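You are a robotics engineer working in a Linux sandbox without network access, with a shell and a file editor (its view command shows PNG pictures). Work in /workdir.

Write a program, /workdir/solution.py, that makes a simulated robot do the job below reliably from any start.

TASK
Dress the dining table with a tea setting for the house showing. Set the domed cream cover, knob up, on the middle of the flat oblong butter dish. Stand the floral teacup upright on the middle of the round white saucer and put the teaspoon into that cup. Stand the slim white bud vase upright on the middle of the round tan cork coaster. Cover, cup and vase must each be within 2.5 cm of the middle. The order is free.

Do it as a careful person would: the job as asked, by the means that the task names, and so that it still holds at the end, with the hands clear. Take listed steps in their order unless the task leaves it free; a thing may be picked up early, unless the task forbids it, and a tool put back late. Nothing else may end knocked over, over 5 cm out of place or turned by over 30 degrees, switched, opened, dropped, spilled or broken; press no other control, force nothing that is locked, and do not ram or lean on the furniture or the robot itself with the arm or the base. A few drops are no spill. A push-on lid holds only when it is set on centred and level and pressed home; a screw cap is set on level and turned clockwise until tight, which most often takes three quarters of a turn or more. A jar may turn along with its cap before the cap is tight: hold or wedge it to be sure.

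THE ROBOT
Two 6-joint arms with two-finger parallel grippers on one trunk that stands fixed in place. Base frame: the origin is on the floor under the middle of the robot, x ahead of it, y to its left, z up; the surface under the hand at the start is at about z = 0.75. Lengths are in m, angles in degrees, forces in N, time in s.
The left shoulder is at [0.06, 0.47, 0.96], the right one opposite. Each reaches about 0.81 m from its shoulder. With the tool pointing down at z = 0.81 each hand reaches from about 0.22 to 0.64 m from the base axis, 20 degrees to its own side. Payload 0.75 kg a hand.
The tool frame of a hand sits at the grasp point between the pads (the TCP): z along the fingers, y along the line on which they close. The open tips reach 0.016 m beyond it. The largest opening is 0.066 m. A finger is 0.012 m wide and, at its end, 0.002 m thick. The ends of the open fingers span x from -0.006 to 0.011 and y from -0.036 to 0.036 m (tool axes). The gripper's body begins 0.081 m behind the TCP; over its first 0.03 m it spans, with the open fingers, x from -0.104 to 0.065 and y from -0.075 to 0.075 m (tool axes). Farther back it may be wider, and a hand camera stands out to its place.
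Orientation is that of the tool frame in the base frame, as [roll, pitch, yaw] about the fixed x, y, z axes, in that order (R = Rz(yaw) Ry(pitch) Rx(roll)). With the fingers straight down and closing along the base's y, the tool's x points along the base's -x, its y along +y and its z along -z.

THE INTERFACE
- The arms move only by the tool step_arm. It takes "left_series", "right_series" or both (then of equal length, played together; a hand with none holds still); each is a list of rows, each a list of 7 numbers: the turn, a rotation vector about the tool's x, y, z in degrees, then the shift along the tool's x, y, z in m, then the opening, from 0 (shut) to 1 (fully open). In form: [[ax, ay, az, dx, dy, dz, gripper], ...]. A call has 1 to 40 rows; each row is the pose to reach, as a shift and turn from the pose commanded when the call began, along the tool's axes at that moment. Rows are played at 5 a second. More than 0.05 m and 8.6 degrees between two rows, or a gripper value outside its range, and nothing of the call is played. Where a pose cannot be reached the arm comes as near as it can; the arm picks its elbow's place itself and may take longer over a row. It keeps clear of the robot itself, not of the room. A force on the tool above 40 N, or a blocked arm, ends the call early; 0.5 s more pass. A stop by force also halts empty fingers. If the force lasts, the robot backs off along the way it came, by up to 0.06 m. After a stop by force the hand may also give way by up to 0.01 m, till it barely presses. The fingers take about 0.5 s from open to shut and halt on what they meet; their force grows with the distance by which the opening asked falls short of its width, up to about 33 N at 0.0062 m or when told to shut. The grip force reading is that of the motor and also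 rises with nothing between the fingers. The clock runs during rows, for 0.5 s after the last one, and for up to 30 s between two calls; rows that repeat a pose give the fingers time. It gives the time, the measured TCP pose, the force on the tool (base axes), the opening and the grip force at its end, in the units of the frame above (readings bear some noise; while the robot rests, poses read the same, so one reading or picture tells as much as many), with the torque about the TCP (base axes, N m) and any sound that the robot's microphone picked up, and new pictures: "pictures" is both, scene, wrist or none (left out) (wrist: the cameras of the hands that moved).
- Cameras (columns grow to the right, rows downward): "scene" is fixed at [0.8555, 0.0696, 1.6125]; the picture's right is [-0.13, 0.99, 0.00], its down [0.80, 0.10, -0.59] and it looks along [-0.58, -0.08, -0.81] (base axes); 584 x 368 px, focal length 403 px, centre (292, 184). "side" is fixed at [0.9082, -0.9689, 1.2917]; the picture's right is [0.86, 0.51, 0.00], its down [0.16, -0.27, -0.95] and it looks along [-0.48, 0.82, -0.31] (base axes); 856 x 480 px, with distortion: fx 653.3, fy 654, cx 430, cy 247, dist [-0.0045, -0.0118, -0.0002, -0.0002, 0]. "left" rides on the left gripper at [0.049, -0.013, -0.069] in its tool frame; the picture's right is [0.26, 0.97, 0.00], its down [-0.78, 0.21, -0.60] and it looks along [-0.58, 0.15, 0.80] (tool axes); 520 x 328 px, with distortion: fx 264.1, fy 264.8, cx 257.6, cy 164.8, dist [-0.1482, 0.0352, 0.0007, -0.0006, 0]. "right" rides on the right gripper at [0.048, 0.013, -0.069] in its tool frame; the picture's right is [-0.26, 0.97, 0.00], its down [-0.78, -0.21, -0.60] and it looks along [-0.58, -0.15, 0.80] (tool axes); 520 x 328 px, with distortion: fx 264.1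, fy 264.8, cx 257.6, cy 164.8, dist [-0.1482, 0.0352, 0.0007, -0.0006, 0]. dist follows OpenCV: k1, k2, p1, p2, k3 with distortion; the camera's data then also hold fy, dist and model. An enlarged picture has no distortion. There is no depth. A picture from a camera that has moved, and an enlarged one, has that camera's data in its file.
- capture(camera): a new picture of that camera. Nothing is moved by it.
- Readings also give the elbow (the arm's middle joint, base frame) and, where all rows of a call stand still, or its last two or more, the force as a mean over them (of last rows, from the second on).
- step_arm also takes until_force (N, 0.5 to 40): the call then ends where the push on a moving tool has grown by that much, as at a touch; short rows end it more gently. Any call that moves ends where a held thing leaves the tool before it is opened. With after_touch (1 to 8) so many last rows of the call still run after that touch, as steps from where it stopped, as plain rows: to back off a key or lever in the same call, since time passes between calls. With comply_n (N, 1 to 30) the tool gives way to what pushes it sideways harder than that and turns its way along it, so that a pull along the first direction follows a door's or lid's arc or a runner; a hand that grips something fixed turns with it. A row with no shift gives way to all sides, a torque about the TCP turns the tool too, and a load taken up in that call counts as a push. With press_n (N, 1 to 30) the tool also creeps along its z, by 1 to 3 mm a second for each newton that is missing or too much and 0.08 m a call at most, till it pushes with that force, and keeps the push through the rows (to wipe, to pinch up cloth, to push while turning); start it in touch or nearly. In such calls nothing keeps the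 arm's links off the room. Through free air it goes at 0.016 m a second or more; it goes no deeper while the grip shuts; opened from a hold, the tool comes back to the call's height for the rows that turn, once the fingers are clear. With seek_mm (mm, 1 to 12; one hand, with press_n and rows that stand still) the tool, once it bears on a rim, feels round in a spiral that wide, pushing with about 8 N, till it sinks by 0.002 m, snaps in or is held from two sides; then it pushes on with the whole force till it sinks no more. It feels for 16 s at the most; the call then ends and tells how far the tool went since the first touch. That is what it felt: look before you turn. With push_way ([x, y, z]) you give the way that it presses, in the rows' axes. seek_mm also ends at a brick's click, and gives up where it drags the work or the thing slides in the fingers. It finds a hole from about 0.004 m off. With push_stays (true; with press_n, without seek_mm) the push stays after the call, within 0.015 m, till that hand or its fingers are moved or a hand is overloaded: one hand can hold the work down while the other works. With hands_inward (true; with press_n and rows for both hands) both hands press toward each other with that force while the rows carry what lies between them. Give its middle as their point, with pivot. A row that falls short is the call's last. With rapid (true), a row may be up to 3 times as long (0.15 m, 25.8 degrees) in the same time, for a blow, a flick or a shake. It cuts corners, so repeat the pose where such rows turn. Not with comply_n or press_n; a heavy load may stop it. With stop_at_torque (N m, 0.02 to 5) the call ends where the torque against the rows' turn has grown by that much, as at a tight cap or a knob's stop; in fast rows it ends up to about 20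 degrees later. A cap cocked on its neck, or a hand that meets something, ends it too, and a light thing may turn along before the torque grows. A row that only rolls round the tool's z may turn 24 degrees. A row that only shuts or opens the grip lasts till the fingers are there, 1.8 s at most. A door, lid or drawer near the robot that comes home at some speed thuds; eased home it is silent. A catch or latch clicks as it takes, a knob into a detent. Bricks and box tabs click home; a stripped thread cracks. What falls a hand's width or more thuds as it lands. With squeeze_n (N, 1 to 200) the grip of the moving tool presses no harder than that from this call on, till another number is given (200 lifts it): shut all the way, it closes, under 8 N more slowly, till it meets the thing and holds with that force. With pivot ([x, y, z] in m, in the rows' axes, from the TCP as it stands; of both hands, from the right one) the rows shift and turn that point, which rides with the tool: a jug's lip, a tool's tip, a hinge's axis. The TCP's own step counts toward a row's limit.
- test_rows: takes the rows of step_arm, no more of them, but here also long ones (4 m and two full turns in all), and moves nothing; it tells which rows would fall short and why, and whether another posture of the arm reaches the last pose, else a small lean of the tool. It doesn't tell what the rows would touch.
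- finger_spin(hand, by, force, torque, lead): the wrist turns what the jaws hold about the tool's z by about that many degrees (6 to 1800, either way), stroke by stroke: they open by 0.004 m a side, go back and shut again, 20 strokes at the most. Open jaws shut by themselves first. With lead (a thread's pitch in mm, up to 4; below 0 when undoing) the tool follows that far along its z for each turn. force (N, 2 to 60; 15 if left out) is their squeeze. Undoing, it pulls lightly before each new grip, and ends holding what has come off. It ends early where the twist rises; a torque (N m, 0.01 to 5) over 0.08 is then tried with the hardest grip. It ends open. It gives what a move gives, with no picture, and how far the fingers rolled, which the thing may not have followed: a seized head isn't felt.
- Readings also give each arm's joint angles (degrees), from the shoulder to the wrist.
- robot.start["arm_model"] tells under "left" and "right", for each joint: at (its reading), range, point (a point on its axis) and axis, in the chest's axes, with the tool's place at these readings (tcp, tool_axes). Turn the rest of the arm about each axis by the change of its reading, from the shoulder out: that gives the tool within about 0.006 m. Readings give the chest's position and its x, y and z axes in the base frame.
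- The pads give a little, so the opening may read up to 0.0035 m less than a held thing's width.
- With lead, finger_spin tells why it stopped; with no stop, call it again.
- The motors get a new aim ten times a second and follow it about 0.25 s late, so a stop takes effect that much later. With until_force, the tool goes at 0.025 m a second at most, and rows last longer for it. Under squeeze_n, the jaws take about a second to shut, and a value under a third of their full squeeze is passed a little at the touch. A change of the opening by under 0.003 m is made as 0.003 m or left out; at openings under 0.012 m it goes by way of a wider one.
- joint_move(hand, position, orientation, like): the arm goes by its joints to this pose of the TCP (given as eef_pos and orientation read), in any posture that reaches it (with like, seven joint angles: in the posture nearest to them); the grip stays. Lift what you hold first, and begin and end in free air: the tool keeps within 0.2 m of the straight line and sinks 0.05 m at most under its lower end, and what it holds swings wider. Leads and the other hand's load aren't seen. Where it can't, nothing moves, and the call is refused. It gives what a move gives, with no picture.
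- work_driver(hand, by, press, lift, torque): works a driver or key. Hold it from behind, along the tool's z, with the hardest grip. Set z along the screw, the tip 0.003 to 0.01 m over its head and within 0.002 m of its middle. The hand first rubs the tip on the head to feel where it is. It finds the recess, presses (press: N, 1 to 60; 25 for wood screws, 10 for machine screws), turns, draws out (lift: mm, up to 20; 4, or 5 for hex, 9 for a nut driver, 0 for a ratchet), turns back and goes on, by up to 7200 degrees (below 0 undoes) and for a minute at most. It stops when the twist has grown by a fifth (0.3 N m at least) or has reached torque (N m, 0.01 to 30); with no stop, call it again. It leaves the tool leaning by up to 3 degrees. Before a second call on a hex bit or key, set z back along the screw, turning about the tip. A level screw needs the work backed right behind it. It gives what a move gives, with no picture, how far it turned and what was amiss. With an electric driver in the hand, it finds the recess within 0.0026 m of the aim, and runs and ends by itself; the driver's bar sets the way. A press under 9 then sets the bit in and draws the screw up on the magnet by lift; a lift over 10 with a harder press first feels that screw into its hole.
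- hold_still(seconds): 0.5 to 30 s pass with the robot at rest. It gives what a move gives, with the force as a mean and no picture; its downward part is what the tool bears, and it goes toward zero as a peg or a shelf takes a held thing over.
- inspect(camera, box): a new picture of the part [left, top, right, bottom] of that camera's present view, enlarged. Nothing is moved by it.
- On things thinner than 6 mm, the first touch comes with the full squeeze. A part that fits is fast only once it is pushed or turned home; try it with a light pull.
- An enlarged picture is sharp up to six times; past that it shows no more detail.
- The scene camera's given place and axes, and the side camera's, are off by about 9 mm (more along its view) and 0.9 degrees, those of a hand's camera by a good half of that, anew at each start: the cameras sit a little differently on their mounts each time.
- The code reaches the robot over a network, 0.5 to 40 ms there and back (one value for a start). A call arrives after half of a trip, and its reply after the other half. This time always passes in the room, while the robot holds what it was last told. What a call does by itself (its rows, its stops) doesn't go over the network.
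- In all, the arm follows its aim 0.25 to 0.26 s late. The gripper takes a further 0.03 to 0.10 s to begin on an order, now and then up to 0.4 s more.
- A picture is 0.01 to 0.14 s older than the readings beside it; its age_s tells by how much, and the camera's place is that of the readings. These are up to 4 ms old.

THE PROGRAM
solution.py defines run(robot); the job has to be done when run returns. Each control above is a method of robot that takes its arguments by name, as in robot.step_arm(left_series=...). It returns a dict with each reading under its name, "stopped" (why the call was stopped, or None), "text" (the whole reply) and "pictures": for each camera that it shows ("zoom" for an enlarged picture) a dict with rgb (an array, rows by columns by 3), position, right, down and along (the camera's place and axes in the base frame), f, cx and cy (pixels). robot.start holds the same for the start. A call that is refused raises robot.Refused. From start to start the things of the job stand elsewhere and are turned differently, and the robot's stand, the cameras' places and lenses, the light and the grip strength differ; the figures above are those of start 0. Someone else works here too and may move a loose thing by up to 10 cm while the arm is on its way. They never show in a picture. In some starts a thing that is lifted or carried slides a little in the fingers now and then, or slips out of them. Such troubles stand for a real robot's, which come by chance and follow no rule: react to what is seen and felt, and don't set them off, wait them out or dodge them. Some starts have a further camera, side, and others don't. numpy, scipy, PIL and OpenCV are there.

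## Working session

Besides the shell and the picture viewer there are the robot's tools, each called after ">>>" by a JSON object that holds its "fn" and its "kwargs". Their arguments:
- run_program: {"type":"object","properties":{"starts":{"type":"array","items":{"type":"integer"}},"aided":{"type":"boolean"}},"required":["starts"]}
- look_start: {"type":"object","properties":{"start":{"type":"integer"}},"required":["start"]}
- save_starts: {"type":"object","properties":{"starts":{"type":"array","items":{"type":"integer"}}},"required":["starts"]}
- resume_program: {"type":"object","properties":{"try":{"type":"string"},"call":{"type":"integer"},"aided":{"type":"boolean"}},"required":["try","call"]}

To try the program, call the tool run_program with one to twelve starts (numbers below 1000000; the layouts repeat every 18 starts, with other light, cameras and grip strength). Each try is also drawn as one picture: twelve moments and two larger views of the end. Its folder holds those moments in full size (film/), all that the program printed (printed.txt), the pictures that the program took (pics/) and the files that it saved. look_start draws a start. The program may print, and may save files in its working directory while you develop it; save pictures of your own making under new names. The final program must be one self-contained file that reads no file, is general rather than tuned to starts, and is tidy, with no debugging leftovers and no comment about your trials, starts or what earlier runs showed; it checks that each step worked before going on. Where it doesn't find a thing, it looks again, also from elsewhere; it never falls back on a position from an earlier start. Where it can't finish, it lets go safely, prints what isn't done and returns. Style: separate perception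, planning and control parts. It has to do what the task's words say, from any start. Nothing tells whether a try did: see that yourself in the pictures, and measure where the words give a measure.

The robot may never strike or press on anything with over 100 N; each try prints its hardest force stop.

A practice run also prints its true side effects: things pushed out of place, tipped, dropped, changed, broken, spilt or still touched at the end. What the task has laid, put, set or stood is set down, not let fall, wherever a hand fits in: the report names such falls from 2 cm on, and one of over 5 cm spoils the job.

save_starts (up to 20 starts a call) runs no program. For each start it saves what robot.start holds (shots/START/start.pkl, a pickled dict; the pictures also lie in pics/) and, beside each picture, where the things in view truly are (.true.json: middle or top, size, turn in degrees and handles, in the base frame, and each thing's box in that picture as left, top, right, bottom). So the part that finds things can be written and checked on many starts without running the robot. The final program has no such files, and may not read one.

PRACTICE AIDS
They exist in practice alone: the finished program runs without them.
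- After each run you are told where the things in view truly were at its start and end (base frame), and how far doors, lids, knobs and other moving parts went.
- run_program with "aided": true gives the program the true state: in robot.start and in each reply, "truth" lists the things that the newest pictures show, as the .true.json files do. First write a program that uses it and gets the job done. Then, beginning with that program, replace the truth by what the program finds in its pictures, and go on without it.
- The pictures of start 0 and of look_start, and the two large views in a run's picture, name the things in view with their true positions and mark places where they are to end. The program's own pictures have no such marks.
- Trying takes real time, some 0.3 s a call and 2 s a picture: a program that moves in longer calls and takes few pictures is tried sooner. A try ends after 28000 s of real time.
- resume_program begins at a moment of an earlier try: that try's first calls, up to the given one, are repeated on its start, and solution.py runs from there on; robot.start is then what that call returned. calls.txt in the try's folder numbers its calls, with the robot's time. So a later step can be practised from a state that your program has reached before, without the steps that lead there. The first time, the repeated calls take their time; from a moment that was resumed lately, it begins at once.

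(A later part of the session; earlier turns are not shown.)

```bash
cd /workdir && cat src/35_planning.py
```

```text
# ======================================================================================
# Planning
# ======================================================================================

# How far the fingers open on the way in and out; "bowl" is that of the spoon.
OPENINGS = {"cover": 0.052, "vase": 0.066, "cup": 0.036, "spoon": 0.032, "bowl": 0.044}
# Things are carried low, so that one that slips comes to no harm, yet so that it would drop clear of the fingers.
CARRY_HEIGHTS = {"cover": 0.025, "vase": 0.04, "cup": 0.03, "spoon": 0.02}  # of the lowest point over the table
RISES = (0, 0.012, 0.025, 0.045, 0.075, 0.11, 0.15)                         # by which they may pass over others
OVER_CUP = 0.095
HOVER_Z = TABLE_Z + 0.185              # a hand whose lowest point is here passes over everything
MARGINS = (0.025, 0.012)               # kept from other things; the first that gives a plan is taken
# Settings of the planner, tried in this order.
EASY = ((15, 15, False), (7, 15, False), (7, 12, False))
EFFORTS = EASY + ((7, 7, False), (7, 7, True), (3, 3, True))
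TOLERANCE = 0.018                      # from the middle: what the task allows, less the error of the measurement
NEAR = 0.055                           # the length of the last, straight part of the way to a grasp
# Where the left hand looks from (x, y, z, azimuth); the right one mirrors it. They wait at the first.
VIEWPOINTS = [(0.30, 0.46, 1.08, -72), (0.28, 0.20, 1.08, -15), (0.50, 0.30, 1.08, -90), (0.30, 0.40, 1.08, -20)]


def tool_at(point, depth, azimuth, tilt, roll=0):
    """A tool that leans from the vertical and has the point between its pads, at the depth along its z."""
    rotation = turn("yxz", (180 - tilt, roll, azimuth))
    return frame(point - rotation @ (PAD_X, 0, depth), rotation)


def rim_grasp(bearing, side, tilt):
    """One finger in the cup and one outside, leaning so that the inner one lies along the wall."""
    return tool_at(turn("z", bearing) @ (0.0412, 0, 0.046), 0.014, bearing + 90 * side, tilt, 10 * side)


def spoon_grasps(point, tilts, rolls):
    """The fingertips on either side of a point of the spoon and a little below it, whichever face is up."""
    grasps = []
    for rest, azimuth, tilt, roll in itertools.product(RESTS["spoon"], (0, 180), tilts, rolls):
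        x, y, z = carry(rest, point)
        tips = (x, y, max(z - 0.007, 0.005 * np.sin(np.radians(abs(tilt)))))
        grasps.append(inverse(rest) @ tool_at(tips, TIP_Z, azimuth, tilt, roll))
    return grasps


def axis_grasps(height, tilts):
    return [tool_at((0, 0, height), 0.005, azimuth, tilt) for azimuth in range(0, 360, 15) for tilt in tilts]


# Tool poses in the frame of each thing. The awkward ones are for things that have fallen or lie far out.
GRASPS = {
    "cover": axis_grasps(0.067, (0, 15, 30, 40, 50, 57)),
    "vase": axis_grasps(0.126, (0, 15, 30, 45, 60)),
    "cup": [rim_grasp(bearing, side, tilt)
            for bearing in range(60, 301, 15) for side in (1, -1) for tilt in (-15, 0, 15, 30)],
    "spoon": spoon_grasps((-0.030, 0, 0.004), range(-30, 41, 10), [0]),
}
AWKWARD_GRASPS = {
    "cover": [],
    "vase": axis_grasps(0.065, (-135, -115, -90, -65, 50, 65, 90, 115, 135)),
    "cup": [rim_grasp(bearing, side, 42) for bearing in range(60, 301, 15) for side in (1, -1)],
    "spoon": spoon_grasps((-0.030, 0, 0.004), range(-45, 46, 15), (-25, -13, 0, 13, 25)) +
             spoon_grasps((-0.052, 0, 0.001), (-25, 0, 25), (-15, 0, 15)) +
             spoon_grasps((0.046, 0, 0.008), (-30, -15, 0, 15, 30), (-10, 0, 10)),
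}


def part_of(name, grasp):
    """What the fingers take with this grasp."""
    return "bowl" if name == "spoon" and grasp[0, 3] > 0.025 else name


def seats(name, poses):
    """The poses in which a thing is where the task wants it; a handle counts a little toward its middle."""
    base = poses[BASES[name]]
    if name == "spoon":
        return np.array([base @ spoon_in_cup(azimuth, roll) for azimuth in range(0, 360, 15) for roll in (0, 180)])
    yaws = yaw_of(base) + np.arange(0, 360, SHAPES[name].period if name == "cover" else 15)
    return np.array([standing(*base[:2, 3], yaw, TABLE_Z + FLOORS[BASES[name]]) @ frame(-0.25 * SHAPES[name].middle)
                     for yaw in yaws])


def is_stopover(name, goal):
    """Seats lie higher than the bare table."""
    return lowest(name, goal) < TABLE_Z + 0.003


def backed_off(tool, distance):
    """The tool drawn back, halfway between its own axis and straight up."""
    way = UP - tool[:3, 2]
    return shifted(tool, distance * way / length(way))


def within_reach(hand, tool):
    """The pose, drawn toward the shoulder at its height if it is too far for the arm."""
    for _ in range(12):
        if hand.joints_for(tool)[0][2] > np.radians(32) and hand.arm.spare_reach(tool) > 0:
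            break
        inward = -hand.arm.wrist_offset(tool) * (1, 1, 0)
        tool = shifted(tool, 0.008 * inward / length(inward))
    return tool


def bottom(bodies):
    return min(carry(pose, solid.corners)[:, 2].min() for solid, pose in bodies)


def room_below(tool, opening, poses):
    """How far the fingers are over the table, or over a flat thing."""
    points = np.vstack([carry(tool @ finger, FINGER_TIP.skin) for finger in finger_poses(opening)])
    return (points[:, 2] - floor_under(points, poses, 0.003)).min()


def clears_shelf(hand, tool):
    """The robot keeps its hands off its own shelf, going by their readings."""
    if tool[0, 3] > 0.42:
        return True
    reading = hand.arm.tool(hand.joints_for(tool)[0])
    return all(solid.gap(carry(inverse(pose), SHELF)) > 0.004 for solid, pose in gripper(reading, 0.03))


def opening_for(part, tool, poses):
    """How far the fingers open for a grasp; less for the spoon's stem where it lies close to a rim."""
    cramped = part == "spoon" and room_below(tool, OPENINGS[part], poses) < -0.003
    return 0.018 if cramped else OPENINGS[part]


def way_out(name, pose, poses):
    """The shift along the table that frees a thing which may reach under the rim of the dish or the saucer."""
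    points, shift = carry(pose, SHAPES[name].corners), np.zeros(3)
    for base in [base for base in ("dish", "saucer") if base in poses and SHAPES[name].flat]:
        depths = inset(points, carry(poses[base], SHAPES[base].corners))
        if -0.006 < depths.max() < 0.02:
            away = (points[depths.argmax()] - poses[base][:3, 3]) * (1, 1, 0)
            shift += (depths.max() + 0.008) * away / length(away)
    return shift


def hover_over(hand, tool):
    """A pose over everything, from which the hand's camera has the grasp in view."""
    near = backed_off(tool, NEAR)
    rise = max(0.0, HOVER_Z - bottom(gripper(near, FULL_OPENING)))
    way = -tool[:3, 2] * (1, 1, 0) + max(-tool[2, 2], 0.7) * UP
    return within_reach(hand, shifted(near, rise * way / way[2]))


def viewpoint(hand, number=0):
    x, y, z, azimuth = VIEWPOINTS[number % len(VIEWPOINTS)]
    mirror = 1 if hand.side == "left" else -1
    return tool_at((x, mirror * y, z), 0, mirror * azimuth, 5)


def viewpoint_over(hand, spot):
    """A pose over everything, from which the hand's camera sees all that lies around a spot."""
    x, y, _ = spot[:3, 3] - hand.arm.shoulder
    azimuth = np.degrees(np.arctan2(y, x))
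    return within_reach(hand, tool_at(carry(standing(*spot[:2, 3], azimuth), (-0.11, 0, 0.25)), 0, azimuth, 5))


def raised(hand, tool, name, grip, height):
    return within_reach(hand, shifted(tool, (TABLE_Z + height - lowest(name, tool @ grip)) * UP))


def least_height(name, pose, poses):
    """The height at which a thing is carried here if nothing is in its way; a spoon comes out of the cup."""
    over_cup = name == "spoon" and "cup" in poses and length((carry(pose, SPOON_BOWL) - poses["cup"][:3, 3])[:2]) < 0.04
    return OVER_CUP if over_cup else CARRY_HEIGHTS[name]


def strain(hand, tools, reserve):
    """How awkward the tool poses are; infinite where the arm has less than the reserve, in degrees, left.

    A nearly straight elbow counts most: there the joints' friction reads as a force that stops the arm.
    """
    joints, within = hand.joints_for(tools)
    bend, roll, pitch, twist = np.moveaxis(np.degrees(joints[..., 2:]), -1, 0)
    tilt = np.degrees(np.arccos(np.clip(-tools[..., 2, 2], -1, 1)))
    cost = (tilt / 35) ** 2 + (np.maximum(50 - bend, 0) / 13) ** 2 + (np.maximum(35 - pitch, 0) / 12) ** 2
    cost += (np.maximum(38 - bend, 0) / 3) ** 2 + (roll / 100) ** 2 + (twist / 150) ** 4
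    spare = (joints > JOINT_LOW + np.radians(reserve) * np.array([1, 0.3, 2, 1, 0.5, 1])).all(-1)
    return np.where(within & spare & (joints < JOINT_HIGH - np.radians(reserve)).all(-1), cost, np.inf)


def repeats(hand, tools):
    """How often the hand has already tried to grasp at about these tool poses."""
    return sum((length(tools[:, :3, 3] - tried[:3, 3]) < 0.015) &
               (np.sum(tools[:, :3, :3] * tried[:3, :3], (1, 2)) > 1 + 2 * np.cos(np.radians(20)))
               for tried in hand.tried)


class Room:
    """The things that a hand and its load must keep clear of."""

    def __init__(self, poses, without=()):
        self.points = np.vstack([np.zeros((0, 3))] + [carry(pose, SHAPES[name].skin)
                                                      for name, pose in poses.items() if name not in without])

    def clears(self, bodies, margin):
        return all(solid.gap(carry(inverse(pose), self.points), margin) >= margin for solid, pose in bodies)


class Planner:
    """Plans among the things as they rest now, or as they would if some were moved.

    take_reserve, put_reserve: the degrees that the joints keep from their limits at either end of a transfer.
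    awkward: whether the awkward grasps may be used, and things other than the spoon be carried high.
    """

    def __init__(self, scene, take_reserve=2, put_reserve=2, awkward=True, moved=None):
        self.scene, self.take_reserve, self.put_reserve, self.awkward = scene, take_reserve, put_reserve, awkward
        self.poses = {**scene.poses, **(moved or {})}

    def room_around(self, name):
        """A thing that has gone missing may well be where it was."""
        return Room({**self.scene.unseen, **self.poses}, [name, *riders(name, self.poses)])

    def hand_fits(self, hand, name, pose, grasp, margin):
        """Whether the open hand can come to and go from a grasp of the thing at this pose."""
        others = Room({**self.poses, **placed(name, pose, riders(name, self.poses))}, [name, *FLOORS])
        itself, tool = Room({name: pose}), pose @ grasp
        near = backed_off(tool, NEAR)
        tools = [tool, backed_off(tool, NEAR / 2), near] + line(near, hover_over(hand, tool))[1::2]
        joints, within = hand.joints_for(tools)
        if not within.all() or abs(np.diff(joints, axis=0)).max() > 0.6:
            return False
        opening = opening_for(part_of(name, grasp), tool, self.poses)
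        if room_below(tool, opening, self.poses) < -0.003 or not others.clears(fingers(tool, 0), 0.3 * margin):
            return False
        for step, at in zip(tools, joints):
            body = [(solid, step) for solid in HAND_BODY + [HAND_CAMERA]] + [(ARM_LINK, hand.arm.links(at)[1])]
            if not (bottom(body) > TABLE_Z + 0.025 and others.clears(body, margin) and itself.clears(body, 0.007)
                    and others.clears(fingers(step, opening), 0.3 * margin) and clears_shelf(hand, step)):
                return False
        return True

    def free_height(self, hand, name, grip, tool, room, margin):
        """The least height at which the hand can hold the thing over this place."""
        rises = RISES if self.awkward or name == "spoon" else RISES[:4]
        for height in least_height(name, tool @ grip, self.poses) + np.array(rises):
            there = raised(hand, tool, name, grip, height)
            if room.clears(bodies_of(name, there @ grip) + gripper(there, 0.03), margin) and clears_shelf(hand, there):
                return height
        return np.inf

    def carry_paths(self, hand, name, grip, start, end, margin):
        """Paths of the tool that carry a thing from start to just over end, rising only where they must."""
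        def reachable(tools):
            joints, within = hand.joints_for(tools)
            return within.all() and abs(np.diff(joints, axis=0)).max() < 0.6

        room = self.room_around(name)
        sideways = np.cross(UP, end[:3, 3] - start[:3, 3]) / max(apart(start, end), 1e-6)
        for bow, turns in itertools.product((0, 0.05, -0.05, 0.1, -0.1), (0, 1, -1)):
            course = [start] + line(start, end, turns)
            steps = np.arange(len(course))
            course = [shifted(tool, bow * sideways * np.sin(np.pi * step / steps[-1]))
                      for step, tool in zip(steps, course)]
            if not reachable([raised(hand, tool, name, grip, 0.06) for tool in course]):
                continue
            needs = np.array([self.free_height(hand, name, grip, tool, room,
                                               min(margin, 0.004 + 0.15 * min(apart(tool, start), apart(tool, end))))
                              for tool in course])
            needs[-1] = max(needs[-1], lowest(name, end @ grip) - TABLE_Z + 0.025)
            if np.isfinite(needs).all():
                heights = (needs - 0.015 * np.maximum(abs(steps[:, None] - steps) - 1, 0)).max(1)
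                path = [raised(hand, tool, name, grip, height) for tool, height in zip(course, heights)]
                path = line(start, path[0]) + path[1:]
                if reachable(path):
                    yield path

    def risk(self, hand, path):
        """A stretched arm may stop; a slip does more harm from high up, onto a dish or near the table's edge."""
        name, total = hand.held, 0.6 * np.maximum(np.radians(42) - hand.joints_for(path)[0][:, 2], 0).sum()
        for pose in path @ hand.grip:
            corners = carry(pose, SHAPES[name].corners)
            height = corners[:, 2].min() - TABLE_Z
            total += height + 2 * max(0.0, height - 0.05) + 2 * (floor_under(corners, self.poses).max() - TABLE_Z)
            total += 4 * max(0.0, 0.05 - inset(carry(pose, SHAPES[name].weight), self.scene.table_points))
        return total

    def safest_path(self, hand, goal):
        """The path with the least risk that takes the held thing to just over the goal, else one over everything."""
        name, grip, end = hand.held, hand.grip, goal @ inverse(hand.grip)
        options = [(weight * self.risk(hand, path), path) for margin, weight in zip(MARGINS, (1, 1.25))
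                   for path in self.carry_paths(hand, name, grip, hand.pose, end, margin)]
        if options:
            return min(options, key=lambda option: option[0])[1]
        first, last = (raised(hand, tool, name, grip, HOVER_Z - TABLE_Z) for tool in (hand.pose, end))
        return line(hand.pose, first) + line(first, last)

    def transfer(self, name, start, goals, grasps):
        """The easiest way to take a thing from start to one of the goals: hand, grasp and goal.

        grasps maps each hand to the grasps that it may use. start is None for a thing that is held.
        """
        options, tall = [], Room(self.poses, [name, *riders(name, self.poses), *FLOORS, BASES[name]])
        goals = goals[[tall.clears(bodies_of(name, goal), 0.003) for goal in goals]]
        for hand, choice in grasps.items():
            costs = strain(hand, goals[:, None] @ choice, self.put_reserve)
            if start is not None:
                costs = costs + strain(hand, start @ choice, self.take_reserve) + 1.5 * repeats(hand, start @ choice)
            facing = (hand.pose if start is None else start @ choice)[..., :3, 1]
            costs = costs + 0.2 * (1 - np.sum((goals[:, None] @ choice)[..., :3, 1] * facing, -1))
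            options += [(costs[goal, grasp], hand, grasp, goal) for goal, grasp in np.argwhere(np.isfinite(costs))]
        options.sort(key=lambda option: option[0])
        for margin, worse_by in zip(MARGINS, (2, 10 if self.awkward else 4)):
            takes, paths_tried = {}, 0
            for _, hand, index, goal in [option for option in options if option[0] < options[0][0] + worse_by]:
                grasp, goal = grasps[hand][index], goals[goal]
                if (hand, index) not in takes:
                    takes[hand, index] = start is None or self.hand_fits(hand, name, start, grasp, margin)
                if takes[hand, index] and self.hand_fits(hand, name, goal, grasp, margin):
                    tool = hand.pose if start is None else start @ grasp
                    if any(self.carry_paths(hand, name, inverse(grasp), tool, goal @ grasp, margin)):
                        return hand, grasp, goal
                    paths_tried += 1
                    if paths_tried > 5:
                        break
        return None

    def all_grasps(self, name):
        grasps = np.array(GRASPS[name] + AWKWARD_GRASPS[name] * self.awkward)
        return {hand: grasps for hand in self.scene.hands.values()}

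    def possible_grasps(self, name):
        """The grasps with which each hand can take the thing where it rests."""
        pose = self.poses[name]
        reachable = {hand: choice[np.isfinite(strain(hand, pose @ choice, self.take_reserve))]
                     for hand, choice in self.all_grasps(name).items()}
        return {hand: choice[[self.hand_fits(hand, name, pose, grasp, MARGINS[-1]) for grasp in choice]]
                for hand, choice in reachable.items()}

    def has_room(self, name, place, margin):
        """Whether the thing, with all that is under and over it, is clear of the others."""
        return (inset(self.room_around(name).points, carry(place, SHAPES[name].skin)) < -margin).all()

    def places(self, name, pose):
        """Poses all over the table: the right way up and, if the thing is not, also as it lies."""
        spots = grid(np.arange(0.2, 0.8, 0.025), np.arange(-0.5, 0.5, 0.025))
        spots = spots[inset(spots, self.scene.table_points) > 0.6 * SHAPES[name].radius]
        turns = [(yaw, RESTS[name][0]) for yaw in range(0, SHAPES[name].period or 1, 30)]
        turns += [(yaw, rest) for yaw in range(0, 360, 30) for rest in RESTS[name][1:] if tilt_of(pose) > 45]
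        return np.reshape([standing(x, y, yaw) @ rest for x, y in spots for yaw, rest in turns], (-1, 4, 4))

    def stopovers(self, name, start, grasps, places):
        """Those of the places that are free and from which a hand can take the thing to its seat, the best first."""
        def costs(hand, choice, at_other_end):
            useful = np.isfinite(at_other_end)
            both = strain(hand, places[:, None] @ choice[useful], self.put_reserve) + at_other_end[useful]
            return both.min(1, initial=np.inf)

        goals, any_grasp = seats(name, self.poses), self.all_grasps(name)
        there = [costs(hand, choice, np.zeros(1) if start is None else strain(hand, start @ choice, self.take_reserve))
                 for hand, choice in grasps.items()]
        onward = [costs(hand, choice, strain(hand, goals[:, None] @ choice, self.put_reserve).min(0))
                  for hand, choice in any_grasp.items()]
        total = np.min(there, 0) + np.min(onward, 0)
        order = [index for index in np.argsort(total) if np.isfinite(total[index])]
        for margin in MARGINS:
            free = (places[index] for index in order if self.has_room(name, places[index], margin))
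            for place in itertools.islice(free, 0, 30, 3):
                if self.transfer(name, place, goals, any_grasp):
                    yield place

    def to_stopover(self, name, start, grasps, places):
        legs = (self.transfer(name, start, place[None], grasps)
                for place in self.stopovers(name, start, grasps, places))
        return next(filter(None, legs), None)

    def plan(self, name):
        """A transfer of a resting thing to its seat, or else to a stopover."""
        start = self.poses[name]
        return (self.transfer(name, start, seats(name, self.poses), self.all_grasps(name)) or
                self.to_stopover(name, start, self.possible_grasps(name), self.places(name, start)))

    def goal_of_held(self, hand, intended):
        """Where the held thing is to go: to the stopover that was intended, if it was one and is still free."""
        name, grasps = hand.held, {hand: inverse(hand.grip)[None]}
        stopover = is_stopover(name, intended) and self.has_room(name, intended, 0.005)
        leg = self.transfer(name, None, intended[None], grasps) if stopover else None
        if not leg and BASES[name] in self.poses:
            leg = (self.transfer(name, None, seats(name, self.poses), grasps) or
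                   self.to_stopover(name, None, grasps, self.places(name, hand.pose @ hand.grip)))
        return leg[2] if leg else None

    def aside(self, name, spot, distance):
        """A transfer that takes a thing at least this far from a spot."""
        places = self.places(name, self.poses[name])
        places = places[length(places[:, :2, 3] - spot[:2, 3]) > distance]
        return self.to_stopover(name, self.poses[name], self.possible_grasps(name), places)


def is_done(name, poses):
    if name not in poses or BASES[name] not in poses:
        return False
    pose, base = poses[name], poses[BASES[name]]
    if name == "spoon":
        return in_cup(pose, poses)
    askew = name == "cover" and abs(wrapped(yaw_of(pose) - yaw_of(base), 180)) > 15
    off = max(apart(pose, base), apart(pose @ frame(SHAPES[name].middle), base))
    return off < TOLERANCE and tilt_of(pose) < 8 and not askew


class Agenda:
    """Chooses the next step: a thing with the hand, grasp and goal for it."""

    def __init__(self, scene):
        self.scene, self.order = scene, list(BASES)
        self.tries, self.rooms_made = dict.fromkeys(BASES, 0), dict.fromkeys(BASES, 0)

    def open_steps(self):
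        return [name for name in self.order if not is_done(name, self.scene.poses)]

    def advance(self):
        """A step that brings a thing to its place, or nearer to it.

        Things that were often tried wait, as does the spoon for the cup, and so do hard steps: they may get easier.
        """
        def rank(trial):
            name, effort = trial
            waits = 2 if name == "spoon" and "cup" in names else effort not in EASY
            return self.tries[name] // 3, 0 if self.rooms_made[name] else waits

        names = [name for name in self.open_steps() if {name, BASES[name]} <= set(self.scene.poses)]
        for name, effort in sorted(itertools.product(names, EFFORTS), key=rank):
            plan = Planner(self.scene, *effort).plan(name)
            if plan:
                self.tries[name] += 1
                return name, *plan
        return None

    def make_room(self):
        """A step that takes away what blocks a thing, or may hide one that was dropped. That thing then goes first."""
        poses, dropped = self.scene.poses, self.scene.dropped
        for name in self.open_steps():
            spot = poses.get(name, dropped.get(name))
            if spot is None or BASES[name] not in poses or self.rooms_made[name] >= (2 if name in poses else 1):
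                continue
            near = [other for other in BASES if other in poses and BASES[other] in poses and other != name
                    and not SHAPES[other].flat and apart(poses[other], spot) < SHAPES[other].radius + 0.1]
            near.sort(key=lambda other: apart(poses[other], spot))
            for other, effort, distance in itertools.product(near, (EFFORTS[0], EFFORTS[-1]), (0.2, 0.14)):
                plan = Planner(self.scene, *effort).aside(other, spot, distance)
                if plan and (name not in poses or Planner(self.scene, *EFFORTS[-1], moved={other: plan[2]}).plan(name)):
                    self.order.sort(key=lambda first: first != name)
                    self.tries[name], self.rooms_made[name] = 0, self.rooms_made[name] + 1
                    return other, *plan
        return None
```

```bash
cd /workdir && cat src/20_perception.py
```

```text
# ======================================================================================
# Perception: outlines against edges
# ======================================================================================

EDGE_NOISE = 2.0         # pixels; large, since neighbouring points of an outline err alike
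SPOT = 0.12              # the side of a square of the table that is searched in one go


class Belief:
    """A pose whose twist from the prior is Gaussian. A fit changes pose and covariance.

    doubt is the prior's covariance, or its six standard deviations.
    """

    def __init__(self, pose, doubt=np.ones(6)):
        self.pose = self.prior = pose
        self.covariance = self.doubt = np.diag(doubt ** 2) if doubt.ndim == 1 else doubt
        self.weight = np.linalg.inv(self.doubt)


def camera_pose(picture):
    axes = np.c_[picture["right"], picture["down"], picture["along"]]
    return frame(picture["position"], Rotation.from_matrix(axes).as_matrix())


class View:
    """A picture without distortion, with its camera at carrier.pose @ mount.

    Its screens may stand in front of the things. Each is a solid, its pose on the carrier and a margin.
    Its change, if it has one, is the contrast with an earlier picture of the same fixed camera.
    """

    def __init__(self, picture, carrier, mount=np.eye(4)):
        self.carrier, self.mount, self.screens, self.change = carrier, mount, [], None
        self.focal, self.centre = picture["f"], np.array([picture["cx"], picture["cy"]]) - 0.5
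        rgb = picture["rgb"]
        valid = np.ones(rgb.shape[:2], np.uint8)
        if picture.get("dist") is not None:
            border = np.array([40, 20])
            lens = self._matrix(picture.get("fy", self.focal))
            self.centre = self.centre + border
            size = tuple(int(n) for n in np.array(rgb.shape[1::-1]) + 2 * border)
            maps = cv2.initUndistortRectifyMap(lens, np.asarray(picture["dist"], float), None,
                                               self._matrix(self.focal), size, cv2.CV_32FC1)
            valid = cv2.remap(valid, *maps, cv2.INTER_NEAREST)
            rgb = cv2.remap(rgb, *maps, cv2.INTER_CUBIC, borderMode=cv2.BORDER_REPLICATE)
        self.valid = cv2.erode(valid, np.ones((7, 7), np.uint8), borderValue=0)
        self.image = cv2.GaussianBlur(rgb.astype(np.float32), (0, 0), 0.8)
        self._directions, self._contrasts = {}, {}

    def _matrix(self, focal_y):
        return np.array([[self.focal, 0, self.centre[0]], [0, focal_y, self.centre[1]], [0, 0, 1]])

    @property
    def pose(self):
        return self.carrier.pose @ self.mount

    def screened(self, bodies, margin):
        self.screens = self.screens + [(solid, inverse(self.carrier.pose) @ pose, margin) for solid, pose in bodies]
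        return self

    def project(self, local):
        """Pixels of points that are given in the camera's frame."""
        return self.centre.astype(local.dtype) + self.focal * local[..., :2] / np.maximum(local[..., 2:], 0.005)

    def pixels(self, points):
        return self.project(carry(inverse(self.pose), points))

    def pixel_size(self, point):
        return max(carry(inverse(self.pose), point)[2], 0.05) / self.focal

    def shows(self, points, others=()):
        """For each point, whether it is in the picture and neither the robot nor other bodies hide it."""
        seen = sample(self.valid, self.pixels(points)[None], cv2.INTER_NEAREST)[0] > 0
        screens = [(solid, self.carrier.pose @ pose, margin) for solid, pose, margin in self.screens]
        eye = self.pose[:3, 3]
        for solid, pose, margin in screens + [(solid, pose, 0.002) for solid, pose in others]:
            if seen.any():
                back = inverse(pose)
                seen[seen] = ~solid.hides(carry(back, eye), carry(back, points[seen]), margin)
        return seen

    def without(self, poses):
        """A mask of the picture without these things, their shadows and the screens."""
        mask = self.valid.copy()
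        bodies = [(solid, pose, 0.012) for name in poses for solid, pose in bodies_of(name, poses[name])]
        for solid, pose, margin in bodies + [(solid, self.carrier.pose @ pose, 0) for solid, pose, _ in self.screens]:
            corners = carry(pose, solid.corners)
            if carry(inverse(self.pose), corners)[:, 2].max() > 0.01:
                points = np.vstack([corners, corners - margin * UP])
                hull = cv2.convexHull(np.clip(self.pixels(points), -9999, 9999).astype(np.int32))
                cv2.fillConvexPoly(mask, hull, 0)
                cv2.polylines(mask, [hull], True, 0, int(margin / self.pixel_size(pose[:3, 3])) + 3)
        return mask

    def directions(self, blur):
        """Per pixel: the edge's direction as a doubled angle, and the direction of growing brightness.

        Both are normalised, so that faint and strong edges count nearly alike and grain hardly at all.
        """
        if blur not in self._directions:
            dx, dy = (cv2.Sobel(self.image, cv2.CV_32F, *order, scale=1 / 8) for order in ((1, 0), (0, 1)))
            energy = (dx * dx + dy * dy).mean(2) + 2.5 ** 2
            maps = np.dstack([(dx * dx - dy * dy).mean(2) / energy, (2 * dx * dy).mean(2) / energy,
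                              dx.mean(2) / np.sqrt(energy), dy.mean(2) / np.sqrt(energy)])
            self._directions[blur] = cv2.GaussianBlur(maps * self.valid[..., None], (0, 0), blur)
        return self._directions[blur]

    def contrast_with(self, ground):
        """Per pixel, from 0 to 1: how far its colour stands out from that in another image."""
        gap = (length(self.image - ground) / (length(ground) + 100)) ** 2
        return cv2.GaussianBlur(gap / (gap + 0.1 ** 2) * self.valid, (0, 0), 0.7)

    def contrast(self, pixel_size):
        """The contrast of each pixel with the few centimetres around it."""
        window = int(np.clip(0.003 / pixel_size, 1, 8)) * 16 + 1
        if window not in self._contrasts:
            ground = cv2.medianBlur(np.clip(self.image, 0, 255).astype(np.uint8), window)
            self._contrasts[window] = self.contrast_with(ground.astype(np.float32))
        return self._contrasts[window]


def sample(image, pixels, method=cv2.INTER_LINEAR):
    if not pixels.size:
        return np.zeros(pixels.shape[:2] + image.shape[2:], image.dtype)
    return cv2.remap(image, np.clip(pixels, -9, 9999).astype(np.float32), None, method)


def depth_inside(polygon, pixels):
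    """How far the pixels lie inside a convex polygon."""
    sides = np.roll(polygon, -1, 0) - polygon
    inward = np.c_[-sides[:, 1], sides[:, 0]] / (length(sides)[:, None] + 1e-12)
    return (pixels @ inward.T - np.sum(polygon * inward, 1) + 1e3 * (length(sides) < 1e-6)).min(1)


class Outline:
    """Points of a shape that make edges in a view, with their normals in the picture.

    The normals point away from the bright side, where that is known.
    """

    def __init__(self, shape, pose, view, count=100):
        local = inverse(view.pose) @ pose
        loops = []
        for corners in [solid.corners for solid in shape.solids] + shape.rims:
            pixels = view.project(carry(local, corners))
            order = cv2.convexHull(pixels.astype(np.float32), returnPoints=False)[:, 0]
            loops.append((corners[order], pixels[order]))
        whole = cv2.convexHull(np.vstack([polygon for _, polygon in loops]).astype(np.float32))
        self.step = np.clip(cv2.arcLength(whole, True) / count, 2.0, 1000 / count)
        points, normals, owners = [], [], []
        for index, (corners, polygon) in enumerate(loops):
            sides = np.roll(polygon, -1, 0) - polygon
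            lengths = length(sides) + 1e-9
            ends = np.cumsum(lengths)
            along = np.arange(self.step / 2, ends[-1], self.step)
            side = np.searchsorted(ends, along)
            share = 1 - (ends[side] - along) / lengths[side]
            points.append(corners[side] + share[:, None] * (np.roll(corners, -1, 0) - corners)[side])
            normals.append(np.c_[sides[side, 1], -sides[side, 0]] / lengths[side, None])
            owners.append(np.full(len(side), index))
        self.points, self.normals, owners = np.vstack(points), np.vstack(normals), np.concatenate(owners)
        mouth = len(shape.solids)
        self.normals[owners > mouth] *= -1
        self.bright = (owners != mouth) & (shape.tone == "white")
        beside = view.project(carry(local, self.points)) + 0.5 * self.normals
        outer = carry(local, self.points)[:, 2] > 0.02
        for index in range(mouth):
            outer &= (owners >= mouth) | (owners == index) | (depth_inside(loops[index][1], beside) < 0)
        if len(loops) > mouth + 1:
            wall = 0.004 / view.pixel_size(pose[:3, 3])
            outer &= (owners <= mouth) | (depth_inside(loops[mouth][1], beside) > wall)
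        self.total = np.clip(outer.sum(), 1, 1.5 * count)
        self.keep(outer)

    def keep(self, mask):
        self.points, self.normals, self.bright = self.points[mask], self.normals[mask], self.bright[mask]
        return self

    def agreement(self, view, pixels, blur):
        """How well each row of pixels, one row for each trial pose, runs along edges."""
        x, y = self.normals.T
        doubled, brighter = 1 - 0.5 * self.bright, -0.5 * self.bright
        wanted = np.c_[doubled * (x * x - y * y), doubled * 2 * x * y, brighter * x, brighter * y]
        found = sample(view.directions(blur), pixels)
        return found.reshape(len(pixels), -1) @ wanted.astype(np.float32).ravel()

    def nearest_edges(self, view, pixels, slack):
        """For each point, the offset along its normal to the likeliest edge, and that edge's weight."""
        offsets = around(3 * slack + 2, 0.5)
        lines = pixels[:, None] + offsets[:, None] * self.normals[:, None]
        tangents = np.c_[-self.normals[:, 1], self.normals[:, 0]][:, None]
        colours = sum(sample(view.image, lines + side * tangents) for side in (-1, 0, 1)) / 3
        fall = colours[:, :-2] - colours[:, 2:]
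        strength = length(fall) / np.sqrt(3) * np.where(self.bright[:, None] & (fall.sum(2) < 0), 0.4, 1)
        before, here, after = strength[:, :-2], strength[:, 1:-1], strength[:, 2:]
        peak, offsets = (here > before) & (here >= after), offsets[2:-2]
        best = (peak * np.sqrt(here) * np.exp(-0.5 * (offsets / (1.5 * slack)) ** 2)).argmax(1)
        before, here, after, peak = (a[np.arange(len(best)), best] for a in (before, here, after, peak))
        between = 0.25 * np.clip((before - after) / np.minimum(before - 2 * here + after, -1e-6), -1, 1)
        return offsets[best] + between, peak * here ** 2 / (here ** 2 + 16)


def upright_bodies(poses, but=None):
    """The bodies of the things that are tall enough to hide others."""
    return [body for name, pose in poses.items() if name != but and not SHAPES[name].flat
            for body in bodies_of(name, pose)]


def seen_outline(view, name, poses, count=100):
    """The part of a thing's outline that the view shows, among the other things at their poses."""
    outline = Outline(SHAPES[name], poses[name], view, count)
    outline.keep(view.shows(carry(poses[name], outline.points), upright_bodies(poses, name)))
    for other in ("dish", "saucer"):   # white before white has no bright side
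        if other != name and other in poses and outline.bright.any():
            hull = cv2.convexHull(view.pixels(carry(poses[other], SHAPES[other].corners)).astype(np.float32))[:, 0]
            outline.bright &= depth_inside(hull, view.pixels(carry(poses[name], outline.points))) < 0
    return outline


def leap(belief, matches, blurs=(6, 4, 2.5, 1.5), loads=()):
    """Move a belief to the best of many poses drawn from it, where it is too far off to be adjusted.

    loads are the beliefs of the things that would move along with it.
    """
    random, pairs = np.random.default_rng(0), [pair for pair in matches() if len(pair[2].points)]
    best, start, reach = np.zeros((1, 6)), belief.pose, 1.4
    for blur in blurs:
        twists = best[random.integers(len(best), size=2500)]
        twists[50:] += reach * random.standard_normal((len(twists) - 50, 6)) @ np.linalg.cholesky(belief.doubt).T
        poses = np.tile(start, (len(twists), 1, 1))
        poses[:, :3, :3] = Rotation.from_rotvec(twists[:, 3:]).as_matrix() @ start[:3, :3]
        poses[:, :3, 3] += twists[:, :3]
        scores = -0.2 * np.sum(twists @ belief.weight * twists, 1)
        for view, owner, outline in pairs:
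            if owner is belief or owner in loads:
                local = inverse(view.pose) @ poses @ (inverse(start) @ owner.pose)
            else:
                local = inverse(view.mount) @ np.linalg.inv(poses) @ owner.pose
            local = local.astype(np.float32)
            points = outline.points.astype(np.float32) @ local[:, :3, :3].swapaxes(1, 2) + local[:, None, :3, 3]
            scores += outline.agreement(view, view.project(points), blur)
        best, reach = twists[np.argsort(-scores)[:60]], 0.3 * reach
    belief.pose = nudged(start, best[0])


def adjust(free, matches, slacks):
    """Move the free beliefs till outlines lie on edges.

    matches() lists (view, belief, outline). slacks are the pixel errors expected, one for each round.
    """
    size = 6 * len(free)
    slots = {belief: np.arange(6) + 6 * index for index, belief in enumerate(free)}
    unused = np.arange(6) + size
    for slack in slacks:
        normal, pull = np.zeros((size + 6, size + 6)), np.zeros(size + 6)
        for belief, slot in slots.items():
            normal[np.ix_(slot, slot)] += belief.weight
            pull[slot] -= belief.weight @ difference(belief.pose, belief.prior)
        for view, belief, outline in matches():
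            if len(outline.points) < 4:
                continue
            points = carry(belief.pose, outline.points)
            local = carry(inverse(view.pose), points)
            offsets, weights = outline.nearest_edges(view, view.project(local), slack)
            weights = weights / (1 + (offsets / slack) ** 2) ** 1.5 / EDGE_NOISE ** 2
            slope = np.c_[outline.normals, -np.sum(outline.normals * local[:, :2], 1) / local[:, 2]]
            slope = (slope * view.focal / local[:, 2:]) @ view.pose[:3, :3].T
            jacobian = np.c_[slope, np.cross(points - belief.pose[:3, 3], slope),
                             -slope, -np.cross(points - view.carrier.pose[:3, 3], slope)]
            slot = np.r_[slots.get(belief, unused), slots.get(view.carrier, unused)]
            normal[np.ix_(slot, slot)] += jacobian.T @ (jacobian * weights[:, None])
            pull[slot] += jacobian.T @ (weights * offsets)
        covariance = np.linalg.inv(normal[:size, :size])
        step = covariance @ pull[:size]
        for belief, slot in slots.items():
            belief.pose = nudged(belief.pose, step[slot])
            belief.covariance = covariance[np.ix_(slot, slot)]


def matcher(views, beliefs, others):
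    """The matches of the things that have beliefs; the other things only hide them."""
    def matches():
        poses = {**others, **{name: belief.pose for name, belief in beliefs.items()}}
        return [(view, belief, seen_outline(view, name, poses)) for view in views for name, belief in beliefs.items()]
    return matches


def true_mount(picture, mount, opening):
    """Where a hand camera truly sits, from the fingers in its picture."""
    belief = Belief(mount, spread(0.005, 0.25))
    view, tips = View(picture, belief), [Belief(pose) for pose in finger_poses(opening)]

    def matches():
        outlines = [Outline(FINGER_TIP, tip.pose, view) for tip in tips]
        return [(view, tip, outline.keep(outline.points[:, 2] > -0.028)) for tip, outline in zip(tips, outlines)]
    leap(belief, matches, (2.5, 1.5, 1, 1))
    adjust([belief], matches, (3, 3, 2, 2, 1.5, 1.5, 1))
    return belief.pose


def evidence(view, name, poses):
    """The share of a thing's outline that the view shows, and the share of that which lies on edges."""
    outline = seen_outline(view, name, poses)
    if len(outline.points) < 8:
        return 0.0, 0.0
    pixels = view.pixels(carry(poses[name], outline.points))
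    slack = np.clip(0.0008 / view.pixel_size(poses[name][:3, 3]), 0.7, 3.0)
    lines = pixels[:, None] + np.linspace(-slack, slack, 5)[:, None] * outline.normals[:, None]
    x, y = outline.normals.T[:, :, None]
    found = sample(view.directions(0.5), lines)
    along = (found[..., 0] * (x * x - y * y) + found[..., 1] * 2 * x * y).max(1)
    offsets, weights = outline.nearest_edges(view, pixels, 2.0 * slack)
    on_edge = np.clip(along / 0.6, 0, 1) * np.where(weights > 0, np.exp(-0.5 * (offsets / (2 * slack)) ** 2), 0)
    return min(1.0, len(outline.points) / outline.total), float(on_edge.mean())


def support(views, name, poses):
    """The same over several views: the sum of the shares shown, and the mean share on edges."""
    shown, on_edges = np.transpose([evidence(view, name, poses) for view in views])
    return shown.sum(), shown @ on_edges / max(shown.sum(), 1e-6)


def explained(view, name, poses):
    """The length of a thing's outline that lies on edges, beyond what would by chance."""
    outline = seen_outline(view, name, poses)
    seen = len(outline.points) * outline.step * view.pixel_size(poses[name][:3, 3])
    return seen * (evidence(view, name, poses)[1] - 0.4)


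def seen_from_close(views, name, poses):
    return any(view.pixel_size(poses[name][:3, 3]) < 0.0016 and evidence(view, name, poses)[0] > 0.15 for view in views)


def slid_lengthwise(views, name, poses):
    """The best pose along a thin thing's own length, where its edges hardly guide an adjustment."""
    def score(shift):
        return support(views, name, {**poses, name: poses[name] @ frame((shift, 0, 0))})[1] - abs(shift)
    return poses[name] @ frame((max(around(0.016, 0.002), key=score), 0, 0))


def crowding(view, name, poses):
    """The share of a thing's picture that other things take up too."""
    free = view.without({other: pose for other, pose in poses.items() if other != name})
    return 1 - sample(free, view.pixels(carry(poses[name], SHAPES[name].skin))[None], cv2.INTER_NEAREST).mean()


def within_outline(view, image, name, poses):
    """Samples of an image of the view's size, from where it shows the thing."""
    skin = SHAPES[name].skin
    points = carry(poses[name], 0.8 * skin + 0.2 * skin.mean(0))
    return sample(image, view.pixels(points[view.shows(points, upright_bodies(poses, name))])[None])[0]


def tone_match(view, name, poses):
    """How well the colour within the outline suits the thing, up to 1; lenient, since cameras have colour casts."""
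    colours = within_outline(view, view.image, name, poses)
    if SHAPES[name].tone == "dark or shiny" or len(colours) < 20:
        return 1.0
    red, _, blue = np.median(colours, 0)
    warmth = (red - blue) / (red + 10)
    if SHAPES[name].tone == "tan":
        return np.interp(warmth, (0.0, 0.14), (0.7, 1))
    return np.interp(warmth, (0.16, 0.36), (1, 0.7))


def novelty(view, name, poses):
    """How much the view has changed within the thing's outline, from 0 to 1."""
    changes = [] if view.change is None else within_outline(view, view.change, name, poses)
    return np.mean(changes) if len(changes) else 0.0


def spoon_score(view, contrast, pose, moves):
    """For each move of the spoon, how much its bowl and its stem stand out, against what lies around them."""
    def mean(xs, ys, z):
        local = carry(inverse(view.pose) @ pose, grid(xs, ys, [z]) / 1000).astype(np.float32)
        return sample(contrast, view.project(local + moves)).mean(1)
    bowl = mean((32, 42, 52, 62), (-7, 0, 7), 8) - mean((35, 47, 60), (-25, 25), 4)
    stem = (mean((-66, -56, -46, -36), [0], 2) + mean((-25, -12, 0, 12), [0], 8)) / 2
    stem -= mean((-60, -35, -10, 10), (-15, 15), 2)
    beyond = mean((-105, -95, -85, 85, 95, 105), (-3, 3), 2)
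    return bowl + stem - 0.5 * abs(bowl - stem) - beyond


def search(view, name, rest, spots, others, keep=4):
    """The best poses for a thing that lies as rest says, at any yaw near any of the spots."""
    shape = SHAPES[name]
    period = shape.period if tilt_of(rest) < 1 else 360
    yaws = np.arange(0, period, 30 if name == "cup" else 8) if period else [0]
    screens, to_camera, trials = upright_bodies(others), inverse(view.pose), []
    unclaimed = view.without(others if name == "spoon" else {})
    for x, y in spots:
        size = view.pixel_size((x, y, TABLE_Z))
        blur = 1.5 if size > 0.0012 else 3.0
        step = max(0.003, 1.5 * blur * size)
        shifts = grid(around(SPOT / 2, step), around(SPOT / 2, step), [0])
        shifts = shifts[view.shows(shifts + (x, y, TABLE_Z + shape.height / 2), screens) | shape.flat]
        if not view.shows(shifts + (x, y, TABLE_Z + shape.height / 2)).any():
            continue
        moves = (shifts @ to_camera[:3, :3].T).astype(np.float32)[:, None]
        contrast = view.contrast(size) * unclaimed if name == "spoon" and view.change is None else view.change
        for yaw in yaws:
            pose = standing(x, y, yaw) @ rest
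            outline = Outline(shape, pose, view, 50)
            if len(outline.points):
                local = carry(to_camera @ pose, outline.points).astype(np.float32)
                scores = outline.agreement(view, view.project(local + moves), blur) / outline.total
                if name == "spoon":
                    scores = scores + spoon_score(view, contrast, pose, moves)
                trials.append((scores.max(), shifted(pose, shifts[scores.argmax()])))
    best = []
    for _, pose in sorted(trials, key=lambda trial: -trial[0]):
        if len(best) < keep and all(length(pose[:3, 3] - other[:3, 3]) > 0.025 or
                                    abs(wrapped(yaw_of(pose) - yaw_of(other), period or 1)) > 25 for other in best):
            best.append(pose)
    return best
```

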